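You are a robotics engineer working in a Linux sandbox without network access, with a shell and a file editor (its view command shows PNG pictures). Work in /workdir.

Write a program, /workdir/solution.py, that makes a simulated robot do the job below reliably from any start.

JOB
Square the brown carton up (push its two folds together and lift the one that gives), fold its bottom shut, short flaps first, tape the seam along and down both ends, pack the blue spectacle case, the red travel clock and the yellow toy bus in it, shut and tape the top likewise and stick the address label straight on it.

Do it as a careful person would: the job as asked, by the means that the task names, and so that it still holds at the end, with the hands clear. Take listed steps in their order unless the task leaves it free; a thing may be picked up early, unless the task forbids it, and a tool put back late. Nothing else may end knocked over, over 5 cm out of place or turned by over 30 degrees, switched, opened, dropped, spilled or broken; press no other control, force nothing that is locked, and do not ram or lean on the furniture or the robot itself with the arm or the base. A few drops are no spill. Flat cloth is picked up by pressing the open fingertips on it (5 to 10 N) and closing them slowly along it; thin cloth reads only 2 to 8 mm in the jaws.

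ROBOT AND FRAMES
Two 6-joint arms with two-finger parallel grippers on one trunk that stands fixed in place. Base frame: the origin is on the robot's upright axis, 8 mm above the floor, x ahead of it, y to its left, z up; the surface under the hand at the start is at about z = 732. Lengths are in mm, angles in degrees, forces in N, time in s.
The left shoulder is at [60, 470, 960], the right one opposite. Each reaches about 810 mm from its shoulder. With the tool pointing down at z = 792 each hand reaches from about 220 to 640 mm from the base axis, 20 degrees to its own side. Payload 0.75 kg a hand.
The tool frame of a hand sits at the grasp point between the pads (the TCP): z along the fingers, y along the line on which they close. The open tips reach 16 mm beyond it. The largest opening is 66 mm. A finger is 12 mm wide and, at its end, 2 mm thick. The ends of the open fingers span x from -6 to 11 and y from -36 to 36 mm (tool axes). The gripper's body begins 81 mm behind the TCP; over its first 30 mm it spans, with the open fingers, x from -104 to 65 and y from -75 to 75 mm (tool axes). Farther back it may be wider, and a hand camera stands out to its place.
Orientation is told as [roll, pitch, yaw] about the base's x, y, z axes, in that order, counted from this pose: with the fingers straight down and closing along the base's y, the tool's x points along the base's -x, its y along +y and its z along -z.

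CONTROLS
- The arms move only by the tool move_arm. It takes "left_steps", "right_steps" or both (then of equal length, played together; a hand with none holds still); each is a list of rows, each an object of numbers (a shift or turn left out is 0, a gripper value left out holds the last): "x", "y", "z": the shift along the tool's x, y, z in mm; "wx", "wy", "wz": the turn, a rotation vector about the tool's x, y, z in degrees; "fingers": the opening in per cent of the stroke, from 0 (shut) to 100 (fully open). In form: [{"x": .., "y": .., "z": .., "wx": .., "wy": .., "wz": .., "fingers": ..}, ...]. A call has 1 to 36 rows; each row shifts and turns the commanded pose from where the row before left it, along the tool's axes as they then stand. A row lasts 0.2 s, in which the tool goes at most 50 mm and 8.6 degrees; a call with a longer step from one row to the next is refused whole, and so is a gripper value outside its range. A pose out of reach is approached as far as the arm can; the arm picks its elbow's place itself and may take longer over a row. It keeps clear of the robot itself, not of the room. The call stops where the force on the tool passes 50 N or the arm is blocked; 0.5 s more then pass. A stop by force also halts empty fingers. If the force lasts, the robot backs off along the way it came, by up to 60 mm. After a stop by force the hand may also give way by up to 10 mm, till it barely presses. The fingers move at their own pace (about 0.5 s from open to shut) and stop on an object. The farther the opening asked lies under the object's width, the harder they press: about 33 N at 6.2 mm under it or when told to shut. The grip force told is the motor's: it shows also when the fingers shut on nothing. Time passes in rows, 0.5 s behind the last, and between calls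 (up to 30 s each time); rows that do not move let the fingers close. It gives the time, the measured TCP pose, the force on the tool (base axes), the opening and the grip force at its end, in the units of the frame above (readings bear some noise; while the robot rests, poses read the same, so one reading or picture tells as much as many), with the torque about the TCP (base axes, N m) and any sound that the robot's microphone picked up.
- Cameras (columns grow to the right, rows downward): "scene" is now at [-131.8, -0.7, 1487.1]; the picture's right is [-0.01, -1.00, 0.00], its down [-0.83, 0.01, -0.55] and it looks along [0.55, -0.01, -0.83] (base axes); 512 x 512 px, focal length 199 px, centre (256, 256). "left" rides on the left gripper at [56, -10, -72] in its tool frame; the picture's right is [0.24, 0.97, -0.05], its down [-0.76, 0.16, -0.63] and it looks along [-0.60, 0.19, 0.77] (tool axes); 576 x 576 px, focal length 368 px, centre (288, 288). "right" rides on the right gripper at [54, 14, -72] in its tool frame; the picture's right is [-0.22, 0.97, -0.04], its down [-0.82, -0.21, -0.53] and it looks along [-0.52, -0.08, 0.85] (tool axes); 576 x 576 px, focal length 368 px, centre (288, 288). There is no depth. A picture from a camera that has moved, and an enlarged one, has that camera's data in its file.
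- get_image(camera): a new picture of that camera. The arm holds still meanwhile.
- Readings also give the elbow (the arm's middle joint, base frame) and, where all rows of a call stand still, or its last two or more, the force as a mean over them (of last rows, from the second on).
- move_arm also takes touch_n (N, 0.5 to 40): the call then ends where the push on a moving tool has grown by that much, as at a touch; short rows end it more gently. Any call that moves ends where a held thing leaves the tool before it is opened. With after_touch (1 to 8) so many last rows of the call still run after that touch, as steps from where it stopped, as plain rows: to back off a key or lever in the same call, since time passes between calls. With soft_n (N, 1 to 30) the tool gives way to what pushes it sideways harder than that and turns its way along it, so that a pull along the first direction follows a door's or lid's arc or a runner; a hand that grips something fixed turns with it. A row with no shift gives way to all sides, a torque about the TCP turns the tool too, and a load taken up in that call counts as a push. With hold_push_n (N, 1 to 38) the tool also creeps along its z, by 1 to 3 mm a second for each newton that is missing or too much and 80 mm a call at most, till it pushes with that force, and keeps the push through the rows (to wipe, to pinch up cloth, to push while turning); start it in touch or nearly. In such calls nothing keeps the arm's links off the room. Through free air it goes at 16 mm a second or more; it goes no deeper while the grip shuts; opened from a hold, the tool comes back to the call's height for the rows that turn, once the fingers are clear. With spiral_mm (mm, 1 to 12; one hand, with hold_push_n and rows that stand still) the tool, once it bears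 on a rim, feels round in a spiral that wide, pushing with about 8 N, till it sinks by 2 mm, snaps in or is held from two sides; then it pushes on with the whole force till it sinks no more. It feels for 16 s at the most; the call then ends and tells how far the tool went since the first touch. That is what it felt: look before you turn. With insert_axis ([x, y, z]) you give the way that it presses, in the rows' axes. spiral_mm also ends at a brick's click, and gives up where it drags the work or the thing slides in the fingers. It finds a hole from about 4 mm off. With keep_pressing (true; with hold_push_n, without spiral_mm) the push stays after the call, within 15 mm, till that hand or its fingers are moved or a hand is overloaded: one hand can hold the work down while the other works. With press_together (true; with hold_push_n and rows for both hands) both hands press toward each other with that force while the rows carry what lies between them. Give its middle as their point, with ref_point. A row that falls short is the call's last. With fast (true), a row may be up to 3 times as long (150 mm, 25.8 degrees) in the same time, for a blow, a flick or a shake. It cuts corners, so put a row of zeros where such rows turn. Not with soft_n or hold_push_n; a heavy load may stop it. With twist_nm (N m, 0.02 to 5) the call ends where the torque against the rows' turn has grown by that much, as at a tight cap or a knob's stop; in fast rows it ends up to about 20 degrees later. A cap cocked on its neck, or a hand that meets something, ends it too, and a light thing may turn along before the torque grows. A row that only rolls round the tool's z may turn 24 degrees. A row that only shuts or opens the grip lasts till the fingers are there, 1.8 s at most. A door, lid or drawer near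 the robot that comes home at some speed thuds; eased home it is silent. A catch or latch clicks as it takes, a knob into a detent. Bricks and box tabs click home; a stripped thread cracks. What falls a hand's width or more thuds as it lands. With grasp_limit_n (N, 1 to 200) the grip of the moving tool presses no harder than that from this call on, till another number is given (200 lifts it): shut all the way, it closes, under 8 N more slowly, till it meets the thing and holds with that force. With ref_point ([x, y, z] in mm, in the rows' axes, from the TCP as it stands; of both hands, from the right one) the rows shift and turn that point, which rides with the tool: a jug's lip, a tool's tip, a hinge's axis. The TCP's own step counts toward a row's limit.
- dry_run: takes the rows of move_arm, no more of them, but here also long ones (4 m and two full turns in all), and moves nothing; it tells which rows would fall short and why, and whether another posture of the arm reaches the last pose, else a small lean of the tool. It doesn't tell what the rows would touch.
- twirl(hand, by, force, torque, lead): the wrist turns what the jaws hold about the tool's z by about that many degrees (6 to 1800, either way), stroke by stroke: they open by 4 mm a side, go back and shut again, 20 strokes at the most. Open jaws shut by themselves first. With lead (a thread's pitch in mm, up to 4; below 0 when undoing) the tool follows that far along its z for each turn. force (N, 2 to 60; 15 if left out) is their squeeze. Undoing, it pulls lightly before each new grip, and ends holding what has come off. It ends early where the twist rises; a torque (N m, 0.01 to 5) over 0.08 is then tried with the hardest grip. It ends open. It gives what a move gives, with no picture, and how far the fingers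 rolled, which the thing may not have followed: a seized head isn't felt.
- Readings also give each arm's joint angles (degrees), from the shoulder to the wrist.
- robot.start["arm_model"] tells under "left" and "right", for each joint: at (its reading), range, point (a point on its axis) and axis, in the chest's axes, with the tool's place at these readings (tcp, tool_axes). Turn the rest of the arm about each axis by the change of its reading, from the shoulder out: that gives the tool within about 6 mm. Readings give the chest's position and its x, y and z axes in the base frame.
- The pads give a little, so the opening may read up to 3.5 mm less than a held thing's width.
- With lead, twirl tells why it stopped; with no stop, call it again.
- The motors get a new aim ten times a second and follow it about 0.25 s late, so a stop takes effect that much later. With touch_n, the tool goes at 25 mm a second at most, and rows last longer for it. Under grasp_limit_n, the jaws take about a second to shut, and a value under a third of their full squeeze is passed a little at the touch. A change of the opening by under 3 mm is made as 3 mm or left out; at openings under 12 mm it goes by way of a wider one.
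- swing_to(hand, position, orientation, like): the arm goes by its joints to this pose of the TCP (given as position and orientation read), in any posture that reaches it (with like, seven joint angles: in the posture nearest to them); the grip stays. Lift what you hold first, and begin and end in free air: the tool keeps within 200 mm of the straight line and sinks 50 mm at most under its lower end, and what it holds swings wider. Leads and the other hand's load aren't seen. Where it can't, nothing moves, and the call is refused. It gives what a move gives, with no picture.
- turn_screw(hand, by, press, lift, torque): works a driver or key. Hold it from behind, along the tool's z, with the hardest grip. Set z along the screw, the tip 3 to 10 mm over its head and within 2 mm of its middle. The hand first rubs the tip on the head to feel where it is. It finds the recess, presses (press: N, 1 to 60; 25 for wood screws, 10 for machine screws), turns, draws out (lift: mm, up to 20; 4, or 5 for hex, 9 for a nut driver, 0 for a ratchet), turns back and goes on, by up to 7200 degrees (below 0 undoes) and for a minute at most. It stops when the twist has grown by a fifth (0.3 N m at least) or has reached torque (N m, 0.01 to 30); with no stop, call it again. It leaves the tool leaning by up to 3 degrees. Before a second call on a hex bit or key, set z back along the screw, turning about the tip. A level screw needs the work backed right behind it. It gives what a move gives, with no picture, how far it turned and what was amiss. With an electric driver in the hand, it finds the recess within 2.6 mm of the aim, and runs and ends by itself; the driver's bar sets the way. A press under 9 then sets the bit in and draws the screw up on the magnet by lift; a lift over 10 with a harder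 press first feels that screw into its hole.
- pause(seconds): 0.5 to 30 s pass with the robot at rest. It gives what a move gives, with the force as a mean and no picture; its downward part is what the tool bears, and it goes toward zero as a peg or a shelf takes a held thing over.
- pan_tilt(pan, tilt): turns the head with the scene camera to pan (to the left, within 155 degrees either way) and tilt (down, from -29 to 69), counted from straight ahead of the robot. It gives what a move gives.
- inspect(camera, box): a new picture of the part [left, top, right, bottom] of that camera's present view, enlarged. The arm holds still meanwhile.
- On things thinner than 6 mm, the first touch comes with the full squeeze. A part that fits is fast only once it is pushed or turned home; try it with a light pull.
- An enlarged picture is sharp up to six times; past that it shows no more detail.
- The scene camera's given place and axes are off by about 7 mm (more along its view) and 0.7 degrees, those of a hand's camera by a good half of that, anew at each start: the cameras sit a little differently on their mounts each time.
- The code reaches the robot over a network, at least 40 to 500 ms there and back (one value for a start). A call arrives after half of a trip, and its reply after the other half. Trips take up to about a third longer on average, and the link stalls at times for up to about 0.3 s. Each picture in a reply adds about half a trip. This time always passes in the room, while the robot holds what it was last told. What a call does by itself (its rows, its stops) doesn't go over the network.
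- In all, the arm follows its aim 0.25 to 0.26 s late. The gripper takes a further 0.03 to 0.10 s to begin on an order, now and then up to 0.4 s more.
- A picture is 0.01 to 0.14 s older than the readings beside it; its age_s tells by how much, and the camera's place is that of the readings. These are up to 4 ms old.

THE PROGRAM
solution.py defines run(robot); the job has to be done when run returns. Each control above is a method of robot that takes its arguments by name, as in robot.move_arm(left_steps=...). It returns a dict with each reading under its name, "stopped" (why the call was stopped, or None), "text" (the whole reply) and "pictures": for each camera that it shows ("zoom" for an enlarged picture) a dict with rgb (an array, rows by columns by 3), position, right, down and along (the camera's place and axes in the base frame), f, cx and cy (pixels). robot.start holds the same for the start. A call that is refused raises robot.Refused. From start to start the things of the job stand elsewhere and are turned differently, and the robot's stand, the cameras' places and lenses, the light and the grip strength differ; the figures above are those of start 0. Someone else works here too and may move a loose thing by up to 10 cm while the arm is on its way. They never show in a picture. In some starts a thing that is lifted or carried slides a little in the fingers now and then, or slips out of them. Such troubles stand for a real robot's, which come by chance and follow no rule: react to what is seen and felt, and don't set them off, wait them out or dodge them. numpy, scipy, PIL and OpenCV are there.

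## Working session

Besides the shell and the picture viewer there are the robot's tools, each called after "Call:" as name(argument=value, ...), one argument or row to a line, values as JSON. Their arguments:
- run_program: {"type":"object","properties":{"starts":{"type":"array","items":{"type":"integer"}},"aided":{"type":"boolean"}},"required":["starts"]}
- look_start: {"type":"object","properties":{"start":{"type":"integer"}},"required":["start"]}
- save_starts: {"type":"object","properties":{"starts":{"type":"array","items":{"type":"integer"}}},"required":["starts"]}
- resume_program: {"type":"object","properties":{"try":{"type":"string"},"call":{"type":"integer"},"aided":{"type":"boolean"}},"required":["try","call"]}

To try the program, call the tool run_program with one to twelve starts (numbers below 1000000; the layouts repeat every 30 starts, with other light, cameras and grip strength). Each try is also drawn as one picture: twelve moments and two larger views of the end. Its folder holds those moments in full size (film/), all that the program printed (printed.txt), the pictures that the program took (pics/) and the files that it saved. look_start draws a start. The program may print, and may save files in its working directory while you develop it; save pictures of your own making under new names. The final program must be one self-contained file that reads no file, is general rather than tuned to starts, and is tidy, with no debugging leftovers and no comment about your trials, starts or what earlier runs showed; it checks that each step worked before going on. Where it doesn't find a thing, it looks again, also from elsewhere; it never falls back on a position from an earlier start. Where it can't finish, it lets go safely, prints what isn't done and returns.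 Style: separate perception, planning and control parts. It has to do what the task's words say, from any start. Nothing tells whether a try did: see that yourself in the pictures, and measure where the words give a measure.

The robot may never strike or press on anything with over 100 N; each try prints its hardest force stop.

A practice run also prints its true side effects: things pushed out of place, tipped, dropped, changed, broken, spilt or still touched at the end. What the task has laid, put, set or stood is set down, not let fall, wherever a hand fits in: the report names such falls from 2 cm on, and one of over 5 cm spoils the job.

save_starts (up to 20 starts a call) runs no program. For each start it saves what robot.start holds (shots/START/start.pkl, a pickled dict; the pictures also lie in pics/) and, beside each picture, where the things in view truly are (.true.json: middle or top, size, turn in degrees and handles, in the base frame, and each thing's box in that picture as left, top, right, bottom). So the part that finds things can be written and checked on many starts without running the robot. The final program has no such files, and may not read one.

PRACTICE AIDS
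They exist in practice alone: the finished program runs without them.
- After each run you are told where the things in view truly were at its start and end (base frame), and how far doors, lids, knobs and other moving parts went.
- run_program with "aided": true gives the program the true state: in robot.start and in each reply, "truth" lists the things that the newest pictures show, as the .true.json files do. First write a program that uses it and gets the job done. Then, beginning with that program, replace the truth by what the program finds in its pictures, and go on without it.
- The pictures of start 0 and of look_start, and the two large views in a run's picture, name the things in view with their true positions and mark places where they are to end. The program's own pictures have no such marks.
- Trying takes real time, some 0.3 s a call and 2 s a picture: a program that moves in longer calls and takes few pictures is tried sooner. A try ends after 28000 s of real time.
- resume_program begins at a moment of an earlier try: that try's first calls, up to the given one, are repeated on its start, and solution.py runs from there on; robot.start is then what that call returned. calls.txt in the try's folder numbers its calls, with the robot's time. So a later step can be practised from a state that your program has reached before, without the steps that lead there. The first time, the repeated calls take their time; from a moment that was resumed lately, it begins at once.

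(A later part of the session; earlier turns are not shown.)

```bash
cd /workdir/dev
python3 - <<'E'
from sub import *
between('m_','    def move(self','    def grip(','''    def move(self, step=36.0, turn=7.0, rest=0, **orders):
        """Lead one hand or both (left=..., right=...) through poses or goals; False if that was stopped.

        Other orders are passed on to the robot."""
        goals = {side: as_goals(orders.pop(side)) for side in SIDES if side in orders}
        rows = {side: own + [{'x': 0.0}] * rest for side, own in self._rows(goals, step, turn).items()}
        for first in range(0, len(next(iter(rows.values()))), 36):
            part = {side + '_steps': own[first:first + 36] for side, own in rows.items()}
            reply = self._take(self.robot.move_arm(**part, **orders))
            if reply['stopped']:
                for side in SIDES if 'measured one' in reply['stopped'] else goals:
                    self.arms[side].forget_command()
                return False
            for side in goals:
                self.arms[side].sure &= side + ' hand out of reach' not in reply['text'] and 'hold_push_n' not in orders
        return True

''')
between('n_','    def drag(','    def grasp(','''    def drag(self, ways):
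        """Slide something over the table under the shut fingers. The robot keeps the push even, or they would wedge."""
        self.travel_both({side: Goal(way[0], 0) for side, way in ways.items()})
        self.rig.move(step=8, **{side: [way[1], Goal(way[1], None, -3 * UP)] for side, way in ways.items()})
        self.rig.move(step=6, rest=2, hold_push_n=5,
                      **{side: Goal(end, None, 4 * (end.p - start.p) / max(start.gap(end)[0], 20) - 3 * UP)
                         for side, (_, start, *_, end, _) in ways.items()})
        self.rig.move(step=10, **{side: way[-2:] for side, way in ways.items()})

''')
sub('n_',"if not self.rig.move(step=8, **{side: pose}) or","if not self.rig.move(step=8, touch_n=15, **{side: pose}) or")
sub('b_','[-104, 70], [2, 178]','[-104, 70], [2, 166]')
sub('b_','''HAND_BLOCKS = [''','''ARM_BASES = [Box(upright(60, 470 * sign, 835, 45), vec(-88, -88, 0), vec(88, 88, 80)) for sign in SIDES.values()]
HAND_BLOCKS = [''')
sub('g_','return [board, self.feeder, label, ROBOT_PLATE]','return [board, self.feeder, label, ROBOT_PLATE, *ARM_BASES]')
sub('i_','''    return [upright(395 + x, y - 90, table, yaw - 44)
            for x, y, yaw in around(either_way(75, 15), either_way(80, 20), either_way(15, 5))]''','''    near = around(either_way(75, 15), either_way(80, 20), either_way(15, 5))
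    far = around(either_way(80, 20), (0, -110, 110, -140, 150, 190, 230), (0, -15, -30, -45))
    return [upright(395 + x, y - 90, table, yaw - 44) for x, y, yaw in near + far]''')
sub('j_','''*middle, last.raised(level - last.frame.p[2]), last.raised(30)]''','''*middle, last.raised(level - last.frame.p[2]), last.raised(20)]''')
sub('j_','''    options = around((370, 330), (-110, -60, -160), (175, 240), (-24, -15)) if over else [(0, 0, h, 0) for h in (110, 170)]
''','''    if over:
        options = around((370, 330), (-110, -60, -160), (175, 240), (-24, -15))
    else:
        options = [(0, 0, height, 0) for height in (first.frame.p[2] + 20 - site.base.p[2], 130, 190)]
''')
between('i_','def plan_pull(',None,'''def plan_pull(scene, thing, but=()):
    """Where an item that cannot be picked up is to be slid, and the left hand's poses for that."""
    scene = scene.without(*but)
    boxes = scene.boxes(but=[thing.kind]) + [scene.carton.box]
    blocks, points = Blocks(boxes), edge_points(thing.box.corners())
    top, needed = thing.pose.shifted(thing.size * UP), np.minimum(blocks.gaps(points) - 2, 10)

    def slacks(shift):
        moved = thing._replace(pose=thing.pose.shifted(shift))
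        yield from resting_slacks(scene, moved, 15)
        yield all((blocks.gaps(points + share * shift) >= needed).all() for share in (0.2, 0.4, 0.6, 0.8))
        yield plan_drag('left', top, top.shifted(shift), boxes).slack
        yield plan_item_grasp(scene, moved._replace(pose=moved.pose.shifted(-12 * unit(shift)))).slack

    shift = best_of((rot_z(way) @ EX * far for far in (60, 100, 140, 190) for way in range(0, 360, 20)), least(slacks))
    return shift and shift._replace(option=(thing.pose.shifted(shift.option),
                                            plan_drag('left', top, top.shifted(shift.option), boxes).option))


''')
sub('i_','''def plan_pull(scene, thing, but=()):''','''def plan_pull(scene, thing):'''); sub('i_','''    scene = scene.without(*but)
''','')
sub('g_','''    def top(self''','''    def without(self, kind):
        scene = copy.copy(self)
        scene.taken = self.taken | {kind}
        return scene

    def top(self''')
between('n_','    def pull_nearer','    @persistent\n    def put_aside','''    def pull_nearer(self, thing):
        """Slide an item to where it can be picked up, or put aside another one that hinders this."""
        scene, plan = self.scene, plan_pull(self.scene, thing)
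        if plan:
            place, way = plan.option
            self.drag({'left': way})
            scene.things[thing.kind] = thing._replace(pose=place)
            return
        for other in [kind for kind in ITEMS if kind is not thing.kind and kind not in scene.taken]:
            if plan_pull(scene.without(other), thing) and plan_aside(scene, scene.things[other]):
                return self.put_aside(other)
        raise Trouble(f'the {thing.kind.name} is out of reach')

''')
E
head -20 ../src/a_geom.py; sed -i "s/'leaflet feeder label plate rail/'leaflet feeder label plate baseL baseR rail/" sim.py; sed -i 's/^import functools$/import copy\nimport functools/' ../src/a_geom.py
cat >> why.py <<'E'
_pp=plan_pull
def plan_pull(*a):
    WHY.clear(); r=_pp(*a)
    if not r:
        for k,v in WHY.most_common(12): log('WHY pull',v,k)
    return r
E
bash w.sh square_up: 9 15 18 20 22 1
```

```text
"""Make up a flat carton, tape its bottom, pack three things, tape its top and label it.

The file has five parts: geometry, the robot's model, perception, planning and control.
The steps of the job come last. Lengths are in mm, angles in degrees, forces in N.
"""
import functools
import itertools
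import re
from collections import namedtuple

import cv2
import numpy as np
from scipy.optimize import least_squares
from scipy.spatial.transform import Rotation

# ======================================================================================
# Geometry
# ======================================================================================

EX, EY, UP = np.eye(3)
WHY ok [320,-160,-80] [1.2,1.1,1,0.9,0.9]
WHY ok [320,-167,-80] [0.8,1.1,1,0.7,0.9]
WHY ok [350,-110,-44] [1,0.5,0.4,2.0,3.1,3.3,1,1,1.3]
WHY ok [350,-110,-49] [0.7,0.8,1.2,1,0.5,0.7,1,2.1,3.3,1,1,1.2]
Once more,since the spectacle case had to be pulled nearer.
Once more,since the spectacle case had to be laid ready.
WHY ok [375,100,-74] [1,0.3,5.1,1.8,0.2,0.9]
9 37s sim887 [375,100,-74]   
WHY ok [320,-160,-90] [0.8,1.3,1,0.7,0.8]
WHY ok [320,-164,-91] [0.6,1.3,1,0.5,0.8]
WHY ok [350,-90,-44] [0.7,0.6,0.6,1.9,2.8,3.8,1,1,0.7]
WHY ok [335,-110,-54] [0.5,1.1,1.4,1,0.4,0.9,0.5,1.8,3.1,1,1,0.8]
WHY ok [335,-170,-54] [0.6,0.7,1.2,4.1,0.4,0.8]
15 24s sim816 [335,-170,-54]   
WHY ok [360,-120,-90] [1.5,2.2,1,0.7,0.5]
WHY ok [365,-130,-49] [0.9,1.2,0.4,1.9,2.6,1.6,1,1,1.4]
Once more,since the tape gun had to be laid ready.
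Once more,since the tape gun was not at its place.
WHY ok [365,-110,-49] [1,1.1,1,1,1.2,0.9,1.1,2.1,2.9,1,1,0.7]
Once more,since the tape gun had to be laid ready.
Once more,since the tape gun was not at its place.
WHY ok [415,-230,-44] [1,2.5,2.7,4.4,0.6,1.9]
18 27s sim948 [415,-230,-44]   
WHY ok [440,-60,-90] [1.6,1.6,1,0.9,0.8]
WHY ok [425,-130,-39] [1,0.4,5.0,2.2,2.0,1.9,0.9,1,0.9]
WHY ok [425,-90,-44] [1,4.9,0.4,1,0.4,4.0,1.4,2.2,2.3,1,1,1.7]
WHY pull 67 blocks.gaps(points).min() / gap - 0.8
WHY pull 3 scene.edge_distance(points).min() / 30 - 0.5
WHY pull 1 all((blocks.gaps(points + share * shift) >= needed).all() for sh
WHY pull 1 blocks.hide(EYE,points).mean() < 0.2
WHY pull 66 blocks.gaps(points).min() / gap - 0.8
WHY pull 3 scene.edge_distance(points).min() / 30 - 0.5
WHY pull 2 all((blocks.gaps(points + share * shift) >= needed).all() for sh
WHY pull 1 blocks.hide(EYE,points).mean() < 0.2
WHY pull 62 blocks.gaps(points).min() / gap - 0.8
WHY pull 3 blocks.hide(EYE,points).mean() < 0.2
WHY pull 3 scene.edge_distance(points).min() / 30 - 0.5
WHY pull 2 plan_drag('left',top,top.shifted(shift),boxes).slack
WHY pull 2 all((blocks.gaps(points + share * shift) >= needed).all() for sh
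20 11s sim344 [425,-90,-44]  TROUBLE the spectacle case is out of reach @pack>pack_item>put_aside>pull_nearer 
WHY ok [380,80,-100] [2.4,1.5,1,0.5,1]
WHY ok [380,-110,-44] [0.5,2.1,3.3,2.1,3.0,2.6,1,1,0.7]
WHY ok [380,-90,-49] [0.7,3.9,1,1,2.2,3.1,0.9,1.8,3.1,1,1,1]
Once more,since the spectacle case had to be pulled nearer.
Once more,since the spectacle case had to be laid ready.
22 11s sim832 [380,-90,-49]   
WHY ok [320,-160,-60] [1.1,2.3,1,0.9,0.6]
WHY ok [311,-167,-59] [0.9,2.1,1,0.8,0.4]
WHY ok [350,-170,-39] [0.4,1.7,1.5,2.3,1.6,2.1,1,1,0.7]
WHY ok [350,-110,-49] [0.5,0.5,0.7,1,1.9,0.4,0.9,2.0,3.4,1,1,0.5]
Once more,since the toy bus had to be pulled nearer.
WHY ok [350,-110,-49] [0.5,0.5,0.7,1,1.9,0.4,0.9,2.0,3.4,1,1,0.5]
WHY ok [380,-170,-44] [1,2.4,1,4.5,0.7,0.9]
1 31s sim842 [380,-170,-44]   
```

```bash
cd /workdir/dev; python3 - <<'E'
from sub import *
between('g_','    def without(','    def top(self','''    def imagined(self, carton=None, without=None):
        """The scene with the carton elsewhere, or without an item."""
        scene = copy.copy(self)
        scene.carton, scene.taken = carton or self.carton, self.taken | {without}
        return scene

    def loose_items(self):
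        return [self.things[kind] for kind in ITEMS if kind not in self.taken]

''')
between('n_','        for other in [kind for','        raise Trouble(f\'the {thing.kind.name} is out','''        for other in scene.loose_items():
            if plan_pull(scene.imagined(without=other.kind), thing) and plan_aside(scene, other):
                return self.put_aside(other.kind)
''')
sub('n_','''            place, in_the_way = choose_place(self.scene, options, slacks)
''','''            place, in_the_way = choose_place(self.scene, options, slacks)
            in_the_way += hemmed_in(self.scene, place)
''')
sub('k_','''LABEL_HELD = ''','''def hemmed_in(scene, site):
    """The items that can be moved now, but could not be picked up with the open carton at a site."""
    then = scene.imagined(site._replace(flaps=vec(SPREAD, 0, SPREAD, 0)))
    return [thing.kind for thing in scene.loose_items()
            if not plan_item_grasp(then, thing) and (plan_item_grasp(scene, thing) or plan_pull(scene, thing))]


LABEL_HELD = ''')
E
bash w.sh square_up: 20; sed -n '/def survey/,/def look_at_gun/p' ../src/g_scene.py; sed -n '/^class Finder/,$p' ../src/e_things.py; sed -n '/def shut/,$p' ../src/f_carton.py
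```

```text
WHY ok [440,-60,-90] [1.6,1.6,1,0.9,0.8]
WHY ok [425,-130,-39] [1,0.4,5.0,2.2,2.0,1.9,0.9,1,0.9]
Once more,since the spectacle case had to be pulled nearer.
WHY ok [425,-130,-39] [1,0.4,5.0,2.2,2.0,1.9,0.9,1,0.9]
WHY ok [425,-90,-44] [1,4.9,0.4,1,0.4,4.0,1.4,2.2,2.3,1,1,1.7]
20 17s sim786 [425,-90,-44]   
    def survey(self):
        """Find everything on the table; gives the name of the first thing that is not found, or None."""
        def spot(x, y):
            return vec(x, y, self.table)

        def find(finder, kind, places):
            self.things[kind] = thing = finder.find(kind, places)
            if thing and kind is not TABLE:
                for each in (whole, left, right):
                    each.ignore(self.solids(kind))
            return thing

        whole, left, right = (Finder(self.view(point, reach), point) for point, reach in
                              ((spot(450, -200), 780), (spot(420, 100), 380), (spot(420, -420), 460)))
        if not find(whole, LEAFLET, area(spot(660, -320), 200, 340, 8)):
            return LEAFLET.name
        if not find(whole, TABLE, area(spot(580, -220), 130, 200, 8)):
            return TABLE.name
        for finder, kind in ((left, LABEL), (left, CASE), (left, CLOCK), (left, BUS), (right, GUN)):
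            if not find(finder, kind, self.places(finder.near, 400, 6)):
                return kind.name
        self.carton = match_carton(right.edges, Carton.flat(upright(*spot(380, -120), -90)), 250, 60, 0, 0)
        return None if right.edges.quality(self.carton.lines(right.picture))[0] > 0.15 else 'carton'

    def _finder(self, kind, reach):
        """A new picture round a thing, with the other things masked."""
        old = self.things[kind]
        finder = Finder(self.view(old.middle, reach + 0.4 * old.size[0]), old.middle)
        others = set(self.things) - self.taken - {TABLE, kind}
        finder.ignore(self.carton.solids() + [solid for other in others for solid in self.solids(other)])
        return finder

    def is_gone(self, kind):
        """Whether a thing's outline is missing where the hand leaves it in view."""
        finder = self._finder(kind, 130)
        quality, length = finder.edges.quality(self.things[kind].lines(finder.picture))
        log('there', round(quality, 2), round(length))
        return length > 40 and quality < 0.18

    def look_for(self, kind, reach=130):
        """Find a thing again within some mm of where it was."""
        old = self.things[kind]
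        thing = self._finder(kind, reach).find(kind, self.places(old.middle, reach, 5))
        if thing:
            alike = {CLOCK: 90, CASE: 180, BUS: 180}.get(kind, 360)
            yaw = old.pose.yaw + wrap(thing.pose.yaw - old.pose.yaw, alike)
            self.things[kind] = thing = thing._replace(pose=upright(*thing.pose.p, yaw))
        return thing

    def look_at_gun(self, guess):
class Finder:
    """Looks for things in one picture."""

    def __init__(self, picture, near):
        self.picture, self.near = picture, near
        self.edges, self.colours = Edges(picture, near), Colours(picture, near)

    def ignore(self, solids):
        self.edges.ignore(self.picture.cover(solids, 2))

    def tint(self, thing, shifts=np.zeros((1, 3))):
        shares = []
        for colour, spots in thing.kind.spots.items():
            pixels = self.picture.project(thing.pose.at(spots * thing.stretch) + shifts[:, None])
            seen = sample(self.edges.unseen, pixels) < 0.5
            values = sample(getattr(self.colours, colour), pixels) * seen
            shares.append(values.sum(-1) / np.maximum(seen.sum(-1), 0.6 * len(spots)))
        return np.prod(shares, 0) ** (1 / len(shares)) if shares else np.zeros(len(shifts))

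    def score(self, thing, level):
        return float(self.edges.mean(thing.lines(self.picture), level) + 0.7 * self.tint(thing)[0])

    def candidates(self, kind, places, count):
        """The likeliest (x, y, yaw) for a thing whose middle lies at one of some places."""
        found = []
        for yaw in kind.yaws:
            origin = places.mean(0) - rot_z(yaw) @ ((kind.low + kind.high) / 2 * (1, 1, 0))
            thing, shifts = Thing(kind, upright(*origin, yaw), np.ones(3), 0), places - places.mean(0)
            tint = self.tint(thing, shifts)
            shifts, tint = shifts[tint >= 0.6 * tint.max()], tint[tint >= 0.6 * tint.max()]
            scores = self.edges.mean(thing.lines(self.picture), 0, shifts) + 0.7 * tint
            found += [(scores[k], *(origin + shifts[k])[:2], yaw) for k in np.argsort(-scores)[:6]]
        return distinct(found, 15, count)

    def find(self, kind, places, count=3):
        """The best match for a kind of thing about some places on a level, or None."""
        def build(v, score=0.0):
            return Thing(kind, upright(v[0], v[1], places[0, 2], v[2]), vec(v[3], v[3], v[4]), score)

        def judge(v, level):
            return self.score(build(v), level) - 3 * ((v[3] - 1) ** 2 + (v[4] - 1) ** 2)

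        turn = 0.5 * (kind.yaws[1] - kind.yaws[0])
        strides = (4, 4, turn, 0.05 * kind.varies, 0.08 * kind.varies)
        fits = [climb(judge, (*start, 1, 1), strides) for start in self.candidates(kind, places, count)]
        values, score = max(fits, key=lambda fit: fit[1])
        return build(values, score) if score >= kind.least else None


def area(middle, reach_x, reach_y, step):
    return grid(steps(reach_x, step), steps(reach_y, step), (0,)) + middle


    def shut(self):
        return self.flaps.min() > 85

    def lines(self, picture, spacing=14):
        """The edges that the camera can see: of the board or, on a shut carton, of its outline and the tape."""
        panels = self.panels()
        if self.shut:
            tape = self.rim.at(box_corners((-END, -TAPE_WIDTH / 2, BOARD), (END, TAPE_WIDTH / 2, BOARD)))
            return Lines.joined([silhouettes(picture, [solid], spacing) for solid in (tape, np.vstack(self.solids()))])
        sides, top, bottom = [(0, 1), (2, 3), (4, 5), (6, 7)], [(1, 5), (3, 7)], [(0, 4), (2, 6)]
        pairs = itertools.cycle((sides[:3] + top + bottom, sides + top, sides + bottom))
        ends = np.vstack([panel.corners()[np.array(pair)] for panel, pair in zip(panels, pairs)])
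        lines = Lines.between(ends[:, 0], ends[:, 1], spacing)
        return lines.where(~Blocks(panels).hide(picture.camera.p, lines.points))

    def changed(self, values):
        """The carton shifted in x and y, turned, sheared and with its flaps bent by so much."""
        base = Pose(self.base.p + (*values[:2], 0), rot_z(values[2]) @ self.base.R)
        return self._replace(base=base, corner=max(self.corner + values[3], FLAT), flaps=self.flaps + values[4:])


@functools.lru_cache(maxsize=None)
def carton_outline(*shape):
    points = np.vstack([edge_points(solid, 40) for solid in Carton(upright(0, 0, 0, 0), *shape).solids()])
    return points[np.unique(np.round(points / 12), axis=0, return_index=True)[1]]


def match_carton(edges, guess, reach, turn, shear, bend):
    """The carton that best matches a picture, within so much of a guess."""
    def judge(values, level):
        lines = guess.changed(values).lines(edges.picture)
        return edges.total(lines.counted_once(edges.picture) if bend else lines, level)

    shifts, found = area(np.zeros(3), reach, reach, 7), []
    shears = [change for change in steps(shear, 5) if FLAT - 5 < guess.corner + change < 105]
    for yaw, corner in grid(steps(turn, 4), shears):
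        lines = guess.changed(vec(0, 0, yaw, corner, 0, 0, 0, 0)).lines(edges.picture, 28)
        scores = edges.total(lines, 0, shifts)
        found += [(scores[k], *shifts[k, :2], yaw, corner) for k in np.argsort(-scores)[:3]]
    fits = []
    for start in distinct(found, 11, 3):
        values = vec(*start, 0, 0, 0, 0)
        for move, angle in zip(np.eye(8)[4:], guess.flaps):
            bends = [change for change in steps(bend, 4) if not change or -50 < angle + change < 104]
            values = max(values + np.outer(bends, move), key=lambda trial: judge(trial, 0))
        fits.append(climb(judge, values, (4, 4, 2, 3 * (shear > 0), *[4 * (bend > 0)] * 4)))
    return guess.changed(max(fits, key=lambda fit: fit[1])[0])
```

```bash
cd /workdir/dev; cat lib.py | head -40; cat upd.py; ls ../runs/069_start15/p*genexpr*.png ../runs/069_start22/p*.png ../runs/069_start21/p*genexpr*.png | sed 's/.*069_//' | tr '\n' ' '
```

```text
"""exec the src modules into the importing namespace"""
import glob, sys, pickle, json, os
_src=''.join(open(f).read() for f in sorted(glob.glob('/workdir/src/[a-y]_*.py')))
open('/workdir/tmp/_all.py','w').write(_src)
exec(compile(_src,'/workdir/tmp/_all.py','exec'))
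from PIL import Image
np.set_printoptions(precision=2,suppress=True,linewidth=200)
def R_from_rpy(rpy): return Rotation.from_euler('xyz', rpy, degrees=True).as_matrix() @ TOOL_DOWN
def six(q7): return np.array(q7, float)[[0, 1, 3, 4, 5, 6]]
def f1(v): return np.round(np.asarray(v, float), 1).tolist()
def montage(ims,cols,path='/workdir/tmp/m.png'):
    h=max(i.shape[0] for i in ims); w=max(i.shape[1] for i in ims); rows=-(-len(ims)//cols)
    m=np.zeros((rows*h,cols*w,3),np.uint8)
    for k,i in enumerate(ims):
        if i.ndim==2: i=np.dstack([i]*3)
        m[k//cols*h:k//cols*h+i.shape[0],k%cols*w:k%cols*w+i.shape[1]]=i
    Image.fromarray(m).save(path)
def load_pic(path,errors=None):
    d=pickle.load(open(path[:-4]+'.pkl','rb')); p=Picture(np.array(Image.open(path[:-4]+'.png')),Pose(*d['cam']),d['f'],d['c'])
    if errors is not None: p=p.corrected(errors)
    p.hidden=np.zeros(p.rgb.shape[:2],bool) if d['hidden'] is None else np.unpackbits(d['hidden']).reshape(p.rgb.shape[:2])>0; p.d=d
    return p
def f0(v): return np.round(np.asarray(v, float)).astype(int).tolist()
def crop(p,c,half,n=400,im=None):
    u=p.project(c); h=half*p.scale(vec(*c)); M=np.array([[n/2/h,0,n/2-u[0]*n/2/h],[0,n/2/h,n/2-u[1]*n/2/h]]); return cv2.warpAffine(p.rgb if im is None else im,M,(n,n),flags=cv2.INTER_CUBIC)
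def layout(s):
    from maps import tr
    T=tr(s%30)
    for f in glob.glob(f'/workdir/runs/047_start{s%30}/p00[6-9]*.pkl'): T.update(pickle.load(open(f,'rb'))['truth'])
    return T
def errors47(s): return np.array(eval([l for l in open(f'/workdir/runs/047_start{s}/log.txt') if l.startswith('[')][-1]))
def draw(im,p,lines,col=(0,255,0),k=1):
    for a,b in zip(p.project(lines.points-lines.along*.3),p.project(lines.points+lines.along*.3)): cv2.line(im,tuple(np.round(((a+.5)*k-.5)*8).astype(int)),tuple(np.round(((b+.5)*k-.5)*8).astype(int)),col,1,cv2.LINE_AA,3)
"""update db.pkl from real get_ready checkpoints"""
from cp import *
DB=pickle.load(open('db.pkl','rb'))
for f in sorted(glob.glob('/workdir/runs/*/cp_get_ready.pkl')):
    run=f.split('/')[-2]; st=int(run.split('start')[1])%30
    if DB[st].get('real') or int(run[:3])<50: continue
    sc=load_job(run,'get_ready').scene; d=DB[st]; d['real']=run; d['z']=sc.table
    for n in [n for n in d if n.isupper()]:
        t=sc.things[getattr(lib,n)]; d[n]=[*t.pose.p[:2],t.pose.yaw,t.stretch[0],t.stretch[2]]
    d['carton']=[*sc.carton.base.p[:2],sc.carton.base.yaw]
pickle.dump(DB,open('db.pkl','wb')); print('real',[s for s in DB if DB[s].get('real')])
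start15/p006_genexpr.png start15/p007_genexpr.png start15/p008_genexpr.png start15/p009_genexpr.png start15/p010_genexpr.png start15/p011_genexpr.png start15/p015_genexpr.png start15/p016_genexpr.png start15/p017_genexpr.png start15/p021_genexpr.png start15/p022_genexpr.png start15/p023_genexpr.png start15/p075_genexpr.png start15/p076_genexpr.png start15/p077_genexpr.png start15/p078_genexpr.png start15/p079_genexpr.png start15/p080_genexpr.png start15/p084_genexpr.png start15/p085_genexpr.png start15/p086_genexpr.png start15/p090_genexpr.png start15/p091_genexpr.png start15/p092_genexpr.png start15/p096_genexpr.png start15/p097_genexpr.png start15/p098_genexpr.png start21/p006_genexpr.png start21/p007_genexpr.png start21/p008_genexpr.png start21/p053_genexpr.png start21/p054_genexpr.png start21/p055_genexpr.png start22/p006_genexpr.png start22/p007_genexpr.png start22/p008_genexpr.png start22/p009_genexpr.png start22/p010_genexpr.png start22/p011_genexpr.png start22/p015_genexpr.png start22/p016_genexpr.png start22/p017_genexpr.png start22/p021_genexpr.png start22/p022_genexpr.png start22/p023_genexpr.png start22/p027_genexpr.png start22/p028_genexpr.png start22/p029_genexpr.png 
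```

```bash
cd /workdir/dev; cat > surv.py <<'E'
"""surv.py run:first ... [-q]: replay a survey from saved pictures"""
import lib
from lib import *
lib.log=lambda *a:None
NAMES={'CASE':'blue spectacle case','BUS':'yellow toy bus','CLOCK':'red travel clock','LABEL':'address label','GUN':'red tape gun'}
def one(a):
    run,n=a.split(':'); fs=[f for f in sorted(glob.glob(f'/workdir/runs/{run}/p*genexpr.png')) if int(os.path.basename(f)[1:4])>=int(n)][:3]
    P=[load_pic(f) for f in fs]; it=iter(P); c=Calibration(); c.table=P[0].d['table']; sc=Scene(c,lambda *a:next(it)); r=sc.survey()
    T={}; [T.update(p.d['truth']) for p in P]
    out=f'{a} {r} '+' '.join(f"{k.name.split()[-1]} {t.score:.2f}" for k,t in sc.things.items() if t)
    if sc.things.get(TABLE) and sc.things.get(LEAFLET): rel=sc.things[TABLE].pose.inverse()@sc.things[LEAFLET].pose; out+=f' leaf@{f0([*rel.p[:2],rel.yaw])}'
    out+=' err '+str([round(norm((sc.things[getattr(lib,k)].middle-T[v]['centre'])[:2])) for k,v in NAMES.items() if v in T and sc.things.get(getattr(lib,k))])
    if sc.carton:
        out+=' q%.2f'%Edges(P[2],sc.carton.middle).quality(sc.carton.lines(P[2]))[0]
        if 'brown carton' in T: out+=' cerr %.0f'%norm((sc.carton.panels()[0].corners().mean(0)-T['brown carton']['centre'])[:2])
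    p=P[0]; im=p.rgb.copy(); im[p.hidden]=im[p.hidden]*0.6+(0,0,60)
    for k,t in sc.things.items():
        if t: draw(im,p,t.lines(p))
    if sc.carton: draw(im,p,sc.carton.lines(p),(255,0,255))
    return out,im
if __name__=='__main__':
    import multiprocessing as mp
    A=[a for a in sys.argv[1:] if a!='-q']; ims=[]
    for o,im in mp.Pool(2).imap(one,A): print(o,flush=True); ims.append(im)
    if '-q' not in sys.argv: montage([cv2.resize(i,(700,700))[100:560] for i in ims],2)
E
OMP_NUM_THREADS=1 python3 surv.py 069_start15:6 069_start15:75 069_start21:53 069_start22:6
```

```text
069_start15:6 carton leaflet 1.10 table 0.20 label 1.19 case 1.34 clock 1.23 bus 1.13 gun 1.03 leaf@[104, -47, 0] err [13, 17, 22, 21, 26] q0.16 cerr 318
069_start15:75 carton leaflet 1.13 table 0.25 label 1.31 case 1.33 clock 1.21 bus 1.10 gun 1.03 leaf@[131, -36, 0] err [5, 5, 2, 3, 0] q0.15 cerr 69
069_start21:53 None leaflet 1.16 table 0.21 label 1.33 case 1.24 clock 1.16 bus 1.19 gun 1.10 leaf@[-55, -437, -14] err [4, 3, 5, 3, 4] q0.38 cerr 3
069_start22:6 spectacle case leaflet 1.17 table 0.18 label 1.24 leaf@[121, 223, 4] err [12]
```

View /workdir/tmp/m.png

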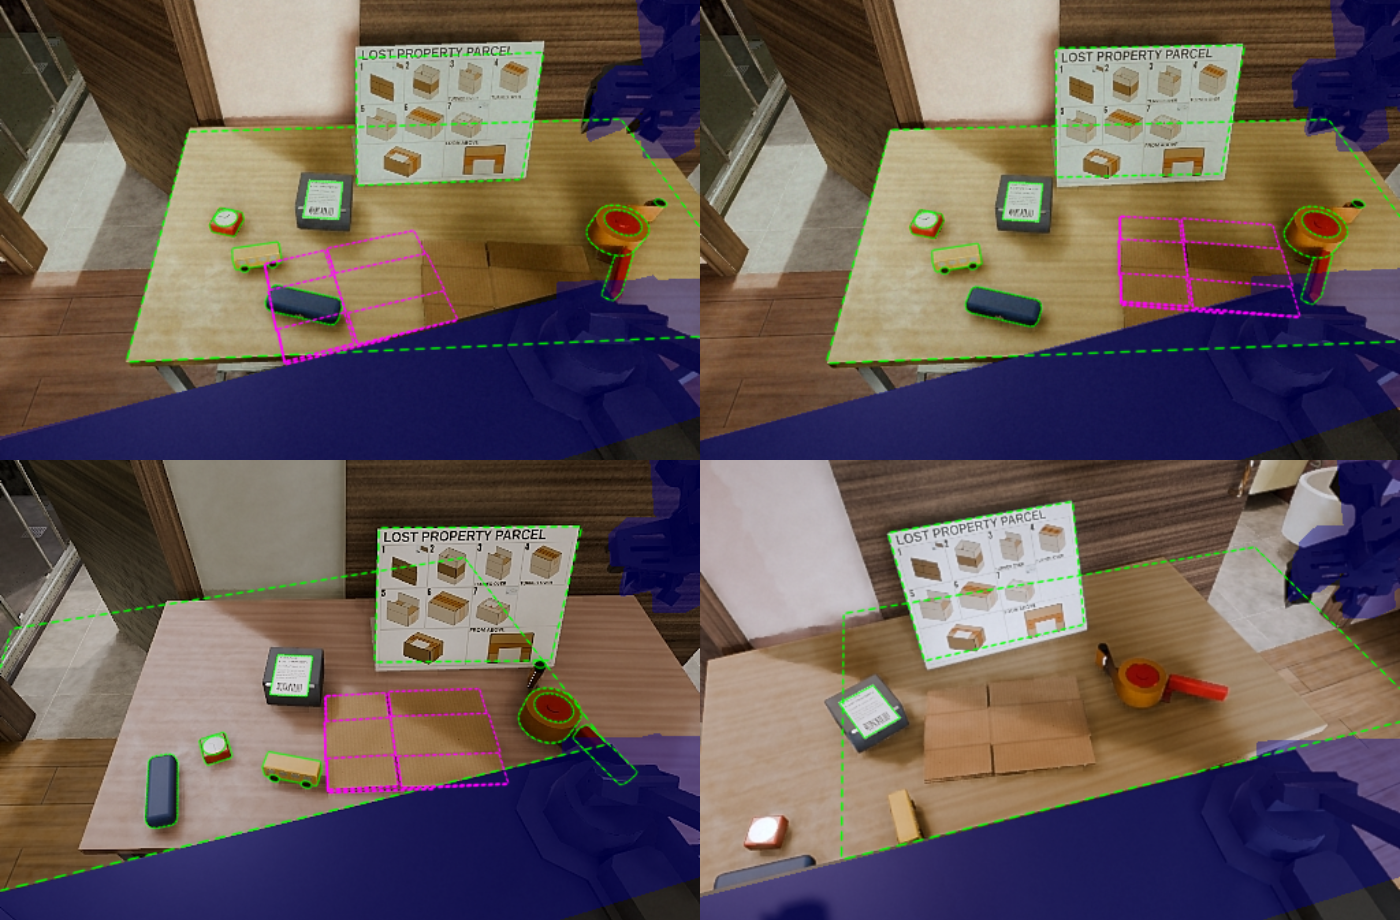

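```bash
cd /workdir/dev; sed -n '/^class Edges/,$p' ../src/d_match.py; python3 mont.py 2 640 ../runs/069_start15/p077_genexpr.png ../runs/069_start22/p007_genexpr.png
```

```text
class Edges:
    """How well a picture shows an edge, for each pixel and each of eight directions, at three blurs."""

    BLURS = (5.0, 2.2, 0.8)     # mm
    CHANCE = 0.2                # what plain surfaces score

    def __init__(self, picture, near):
        self.picture, self.scale = picture, picture.scale(near)
        level = np.log(cv2.GaussianBlur(picture.rgb.astype(np.float32), (0, 0), 0.9) + 30)
        grey = level.mean(2, keepdims=True)
        level = grey + 1.6 * (level - grey)
        gx, gy = (cv2.Scharr(level, -1, *order) / 32 for order in ((1, 0), (0, 1)))
        xx, xy, yy = (gx * gx).mean(2), (gx * gy).mean(2), (gy * gy).mean(2)
        change = [np.sqrt(np.maximum(cos(a) ** 2 * xx + sin(2 * a) * xy + sin(a) ** 2 * yy, 0))
                  for a in np.arange(8) * 22.5]
        across = [np.maximum(change[(k + 4) % 8] - change[k], 0).astype(np.float32) for k in range(8)]
        self.strength = [value / (value + 0.03) for value in across]
        self.unseen = np.zeros(grey.shape[:2], bool)
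        self.unseen[[0, -1]] = self.unseen[:, [0, -1]] = True
        self._maps = {}
        self.ignore(picture.hidden)

    def ignore(self, mask):
        self.unseen |= mask
        self._maps.clear()

    def _map(self, level):
        if level not in self._maps:
            blur = max(self.BLURS[level] * self.scale, 0.5)
            disc = cv2.getStructuringElement(cv2.MORPH_ELLIPSE, (2 * int(0.8 * blur) + 1,) * 2)
            maps = []
            for value in self.strength:
                value = cv2.GaussianBlur(np.where(self.unseen, np.float32(0), value), (0, 0), min(blur, 1.0))
                value = cv2.GaussianBlur(cv2.dilate(value, disc), (0, 0), 0.7 * blur) if level < 2 else value
                maps.append(np.where(self.unseen, np.float32(0), value - self.CHANCE))
            self._maps[level] = np.vstack(maps)
        return self._maps[level]

    def read(self, lines, level, shifts=None):
        """Each piece's score (for each shift in space, if any are given) and its length as seen, in mm."""
        pixels = self.picture.project(lines.points)
        along = self.picture.project(lines.points + lines.along) - pixels
        direction = np.round(np.arctan2(along[:, 1], along[:, 0]) * 8 / np.pi) % 8
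        if shifts is not None:
            pixels = self.picture.project(lines.points + shifts[:, None])
        rows, columns = self.unseen.shape
        pixels = np.clip(pixels, 0, (columns - 1, rows - 1))
        pixels[..., 1] += rows * direction
        return sample(self._map(level), pixels), np.linalg.norm(along, axis=1) / self.scale

    def total(self, lines, level, shifts=None):
        values, lengths = self.read(lines, level, shifts)
        return values @ lengths

    def mean(self, lines, level, shifts=None):
        values, lengths = self.read(lines, level, shifts)
        return values @ lengths / max(lengths.sum(), 1.0)

    def quality(self, lines):
        """The mean score of the pieces that are in view, and their length."""
        pixels = self.picture.project(lines.points)
        values, lengths = self.read(lines.where(sample(self.unseen, pixels) < 0.5), 1)
        return float(values @ lengths / max(lengths.sum(), 1.0)), float(lengths.sum())


def climb(score, start, strides, levels=(0, 1, 2)):
    """Raise score(values, level) by ever shorter strides, on ever sharper edges."""
    values = np.array(start, float)
    for level in levels:
        best = score(values, level)
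        for share in ((1.0, 0.5), (0.5, 0.25), (0.25, 0.1))[level]:
            for _ in range(8):
                before = best
                for move in np.diag(share * np.asarray(strides, float))[np.nonzero(strides)]:
                    for trial in (values + move, values - move):
                        value = score(trial, level)
                        if value > best:
                            best, values = value, trial
                            break
                if best == before:
                    break
    return values, best


def distinct(found, apart, count):
    """The best few of some (score, *values) that differ from each other."""
    chosen = []
    for _, *values in sorted(found, reverse=True):
        if len(chosen) < count and all(np.abs(np.subtract(values, other)).max() > apart for other in chosen):
            chosen.append(values)
    return chosen


class Colours:
    """Soft masks of some colours, judged against the surroundings of a point."""

    def __init__(self, picture, near):
        level = np.log(cv2.GaussianBlur(picture.rgb.astype(np.float32), (0, 0), 1.0) + 12)
        red, warm = level[..., 0] - level[..., 1], level[..., 0] - level[..., 2]
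        bright = level.max(2)
        brightest = cv2.dilate(bright, np.ones((int(44 * picture.scale(near)) | 1,) * 2, np.uint8))
        table = picture.cover([area(near + (50, 0, 0), 150, 150, 150)])
        self.red = np.clip((red - np.median(red[table]) - 0.15) / 0.35, 0, 1)
        self.yellowness = level[..., 1] - level[..., 2]
        self.blue = np.clip((-warm - 0.05) / 0.3, 0, 1)
        self.dark = np.clip((brightest - bright - 0.2) / 0.4, 0, 1)
        self.warm = np.clip(warm / 0.2, 0, 1) * (1 - self.dark)
        self.pale = np.clip(2 - 2.5 * np.abs(warm) / max(np.median(warm[table]), 0.5), 0, 1) * (1 - self.dark)
```

View /workdir/tmp/m.png

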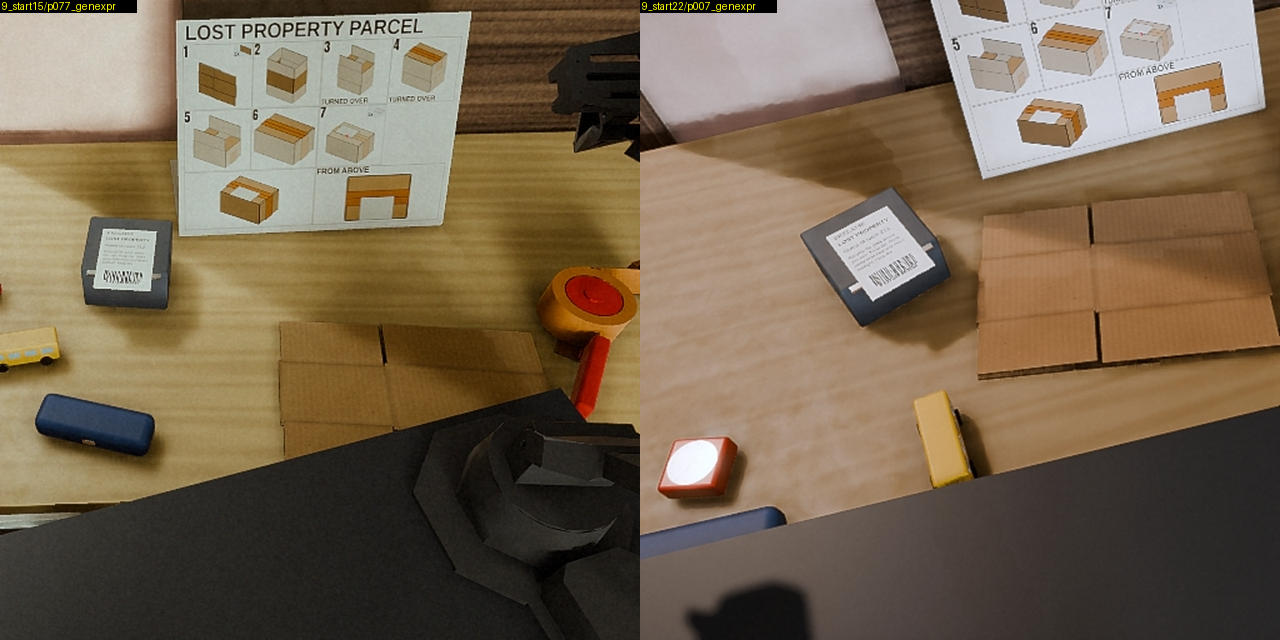

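```bash
cd /workdir; wc -l src/*.py; cat src/g_scene.py
```

```text
   159 src/a_geom.py
   173 src/b_robot.py
   170 src/c_picture.py
   162 src/d_match.py
   138 src/e_things.py
   129 src/f_carton.py
   177 src/g_scene.py
   134 src/h_plan.py
   214 src/i_plan_steps.py
   280 src/j_plan_flaps.py
   111 src/k_plan_pack.py
   174 src/m_control.py
   258 src/n_hands.py
   128 src/p_job.py
   126 src/q_job.py
   244 src/r_job.py
    13 src/y_main.py
    90 src/z_dev.py
  2880 total
# ======================================================================================
# Perception: the whole scene
# ======================================================================================

ITEMS = (CASE, BUS, CLOCK)


class Scene:
    """Where everything was last seen. `view(point, reach)` takes a picture."""

    def __init__(self, calibration, view):
        self.calibration, self.view = calibration, view
        self.things, self.carton = {}, None
        self.taken = set()

    @property
    def table(self):
        return self.calibration.table

    @property
    def feeder(self):
        return Box(self.things[LABEL].pose, vec(-36, -60, 0), vec(86, 60, FEEDER_HEIGHT))

    def solids(self, kind):
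        return self.things[kind].solids() + ([self.feeder.corners()] if kind is LABEL else [])

    def edge_distance(self, points):
        """How far inside the table's edges each point lies."""
        return (TABLE.high - np.abs(self.things[TABLE].pose.local(points)))[..., :2].min(-1)

    def places(self, middle, reach, step):
        places = area(vec(*middle[:2], self.table), reach, reach, step)
        return places[self.edge_distance(places) > 10]

    def fixtures(self):
        """Boxes round all that has to stay where it is, but for the gun."""
        leaflet = self.things[LEAFLET].pose
        board = Box(leaflet @ Pose(np.zeros(3), rot_y(25)), vec(-3, -213, -60), vec(150, 213, 296))
        label = Box(self.feeder.pose, vec(-58, -38, FEEDER_HEIGHT - 8), vec(0, 38, FEEDER_HEIGHT))
        return [board, self.feeder, label, ROBOT_PLATE, *ARM_BASES]

    def boxes(self, but=()):
        loose = [self.things[kind] for kind in (GUN, *ITEMS) if kind not in self.taken and kind not in but]
        return self.fixtures() + [box for thing in loose for box in thing.boxes()]

    def imagined(self, carton=None, without=None):
        """The scene with the carton elsewhere, or without an item."""
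        scene = copy.copy(self)
        scene.carton, scene.taken = carton or self.carton, self.taken | {without}
        return scene

    def loose_items(self):
        return [self.things[kind] for kind in ITEMS if kind not in self.taken]

    def top(self, lowered=0.0):
        return Box(upright(0, 0, self.table - lowered, 0), vec(-2e3, -2e3, -500), vec(2e3, 2e3, 0))

    def survey(self):
        """Find everything on the table; gives the name of the first thing that is not found, or None."""
        def spot(x, y):
            return vec(x, y, self.table)

        def find(finder, kind, places):
            self.things[kind] = thing = finder.find(kind, places)
            if thing and kind is not TABLE:
                for each in (whole, left, right):
                    each.ignore(self.solids(kind))
            return thing

        whole, left, right = (Finder(self.view(point, reach), point) for point, reach in
                              ((spot(450, -200), 780), (spot(420, 100), 380), (spot(420, -420), 460)))
        if not find(whole, LEAFLET, area(spot(660, -320), 200, 340, 8)):
            return LEAFLET.name
        if not find(whole, TABLE, area(spot(580, -220), 130, 200, 8)):
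            return TABLE.name
        for finder, kind in ((left, LABEL), (left, CASE), (left, CLOCK), (left, BUS), (right, GUN)):
            if not find(finder, kind, self.places(finder.near, 400, 6)):
                return kind.name
        self.carton = match_carton(right.edges, Carton.flat(upright(*spot(380, -120), -90)), 250, 60, 0, 0)
        return None if right.edges.quality(self.carton.lines(right.picture))[0] > 0.15 else 'carton'

    def _finder(self, kind, reach):
        """A new picture round a thing, with the other things masked."""
        old = self.things[kind]
        finder = Finder(self.view(old.middle, reach + 0.4 * old.size[0]), old.middle)
        others = set(self.things) - self.taken - {TABLE, kind}
        finder.ignore(self.carton.solids() + [solid for other in others for solid in self.solids(other)])
        return finder

    def is_gone(self, kind):
        """Whether a thing's outline is missing where the hand leaves it in view."""
        finder = self._finder(kind, 130)
        quality, length = finder.edges.quality(self.things[kind].lines(finder.picture))
        log('there', round(quality, 2), round(length))
        return length > 40 and quality < 0.18

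    def look_for(self, kind, reach=130):
        """Find a thing again within some mm of where it was."""
        old = self.things[kind]
        thing = self._finder(kind, reach).find(kind, self.places(old.middle, reach, 5))
        if thing:
            alike = {CLOCK: 90, CASE: 180, BUS: 180}.get(kind, 360)
            yaw = old.pose.yaw + wrap(thing.pose.yaw - old.pose.yaw, alike)
            self.things[kind] = thing = thing._replace(pose=upright(*thing.pose.p, yaw))
        return thing

    def look_at_gun(self, guess):
        """The pose of the gun in the hand, where it can turn about the jaws and slide between them."""
        def build(v):
            turned = guess @ Pose(GUN_GRIP + v[:3], from_rotvec(v[3:])) @ upright(*-GUN_GRIP, 0)
            return Thing(GUN, turned, np.ones(3), 0)

        def judge(v, level):
            return finder.score(build(v), level) - ((v / (60, 30, 60, 25, 400, 25)) ** 2).sum()

        middle = guess.at((200, 0, 30))
        finder = Finder(self.view(middle, 230), middle)
        start = max((vec(0, 0, 0, 0, turn, 0) for turn in steps(48, 2)), key=lambda v: judge(v, 0))
        values, score = climb(judge, start, (4, 3, 4, 3, 3, 2))
        log('gun', f1(values), round(score, 2), finder.edges.quality(build(values).lines(finder.picture)))
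        return build(values).pose if score > 0.7 else None

    def _paper(self, picture, near):
        """The mask of what shows of the leaflet, whose drawings of cartons are not to be taken for the real one."""
        scale, leaflet = picture.scale(near), picture.cover(self.things[LEAFLET].solids())
        return grown(grown(leaflet & (Colours(picture, near).pale > 0.7), 40 * scale), -46 * scale)

    def look_at_carton(self, guess, shear=10, bend=0):
        """Find the carton near a guess, else farther from it. Just where it is expected, less evidence will do."""
        for reach, turn in ((119, 32), (252, 64)):
            picture = self.view(guess.middle, 160 + reach)
            edges = Edges(picture, guess.middle)
            edges.ignore(self._paper(picture, guess.middle))
            carton = match_carton(edges, guess, reach, turn, shear, bend)
            quality, length = edges.quality(carton.lines(picture))
            expected = np.all(np.less(carton.base.gap(guess.base), (12, 6)))
            if quality > (0.1 if expected else 0.2) and length > 450:
                self.carton = carton
                return carton
        return None

    def _shows_tape(self, picture, xs, zs):
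        """Whether the tape's yellow stands out from the board all along a part of its way."""
        pixels = picture.project(self.carton.rim.at(grid(xs, zs, (-46, -10, 10, 46))[:, (0, 2, 1)]))
        across = sample(Colours(picture, self.carton.middle).yellowness, pixels).reshape(-1, 4)
        contrast = across[:, 1:3].max(1) - across[:, ::3].min(1)
        log('tape', f0(100 * np.percentile(contrast, (0, 50, 100))))
        return contrast.min() > max(0.15, 0.45 * np.median(contrast))

    def seam_is_taped(self):
        """Whether there is tape along the seam and down the left end."""
        picture = self.view(self.carton.middle, 180)
        return self._shows_tape(picture, steps(96, 6), [BOARD]) and self._shows_tape(picture, [-END], range(-50, -3))

    def right_end_is_taped(self, picture):
        return self._shows_tape(picture, [END], range(-46, -3))

    def is_packed(self, kind):
        """Whether an item's colour shows inside the open carton."""
        picture = self.view(self.carton.middle, 180)
        colours = Colours(picture, self.carton.middle)
        pixels = picture.project(self.carton.base.at(grid(steps(100, 3), steps(66, 3), (50,))))
        yellowness = sample(colours.yellowness, pixels)
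        shown = {CASE: sample(colours.blue, pixels) > 0.3, CLOCK: sample(colours.red, pixels) > 0.9,
                 BUS: yellowness > np.median(yellowness) + 0.45}
        log('packed', [int(v.sum()) for v in shown.values()])
        return shown[kind].sum() > 40

    def look_at_label(self, guess):
        """The label's pose on the carton's top, or None. It is told by the part that no fingers hold up."""
        flat_part = Kind(LABEL.name, [grid((-15, LABEL_LENGTH / 2), (-LABEL_WIDTH / 2, LABEL_WIDTH / 2), (0,))],
                         {'pale': grid((-5, 20, 50), (-32, 32), (0,))}, guess.yaw + steps(40, 8), 0.7)
        label = Finder(self.view(guess.p, 180), guess.p).find(flat_part, area(guess.at((21, 0, 0)), 45, 45, 5))
        log('label', label and (f1(guess.local(label.pose.p)), round(label.pose.yaw - guess.yaw, 1), round(label.score, 2)))
        return label and label.pose
```

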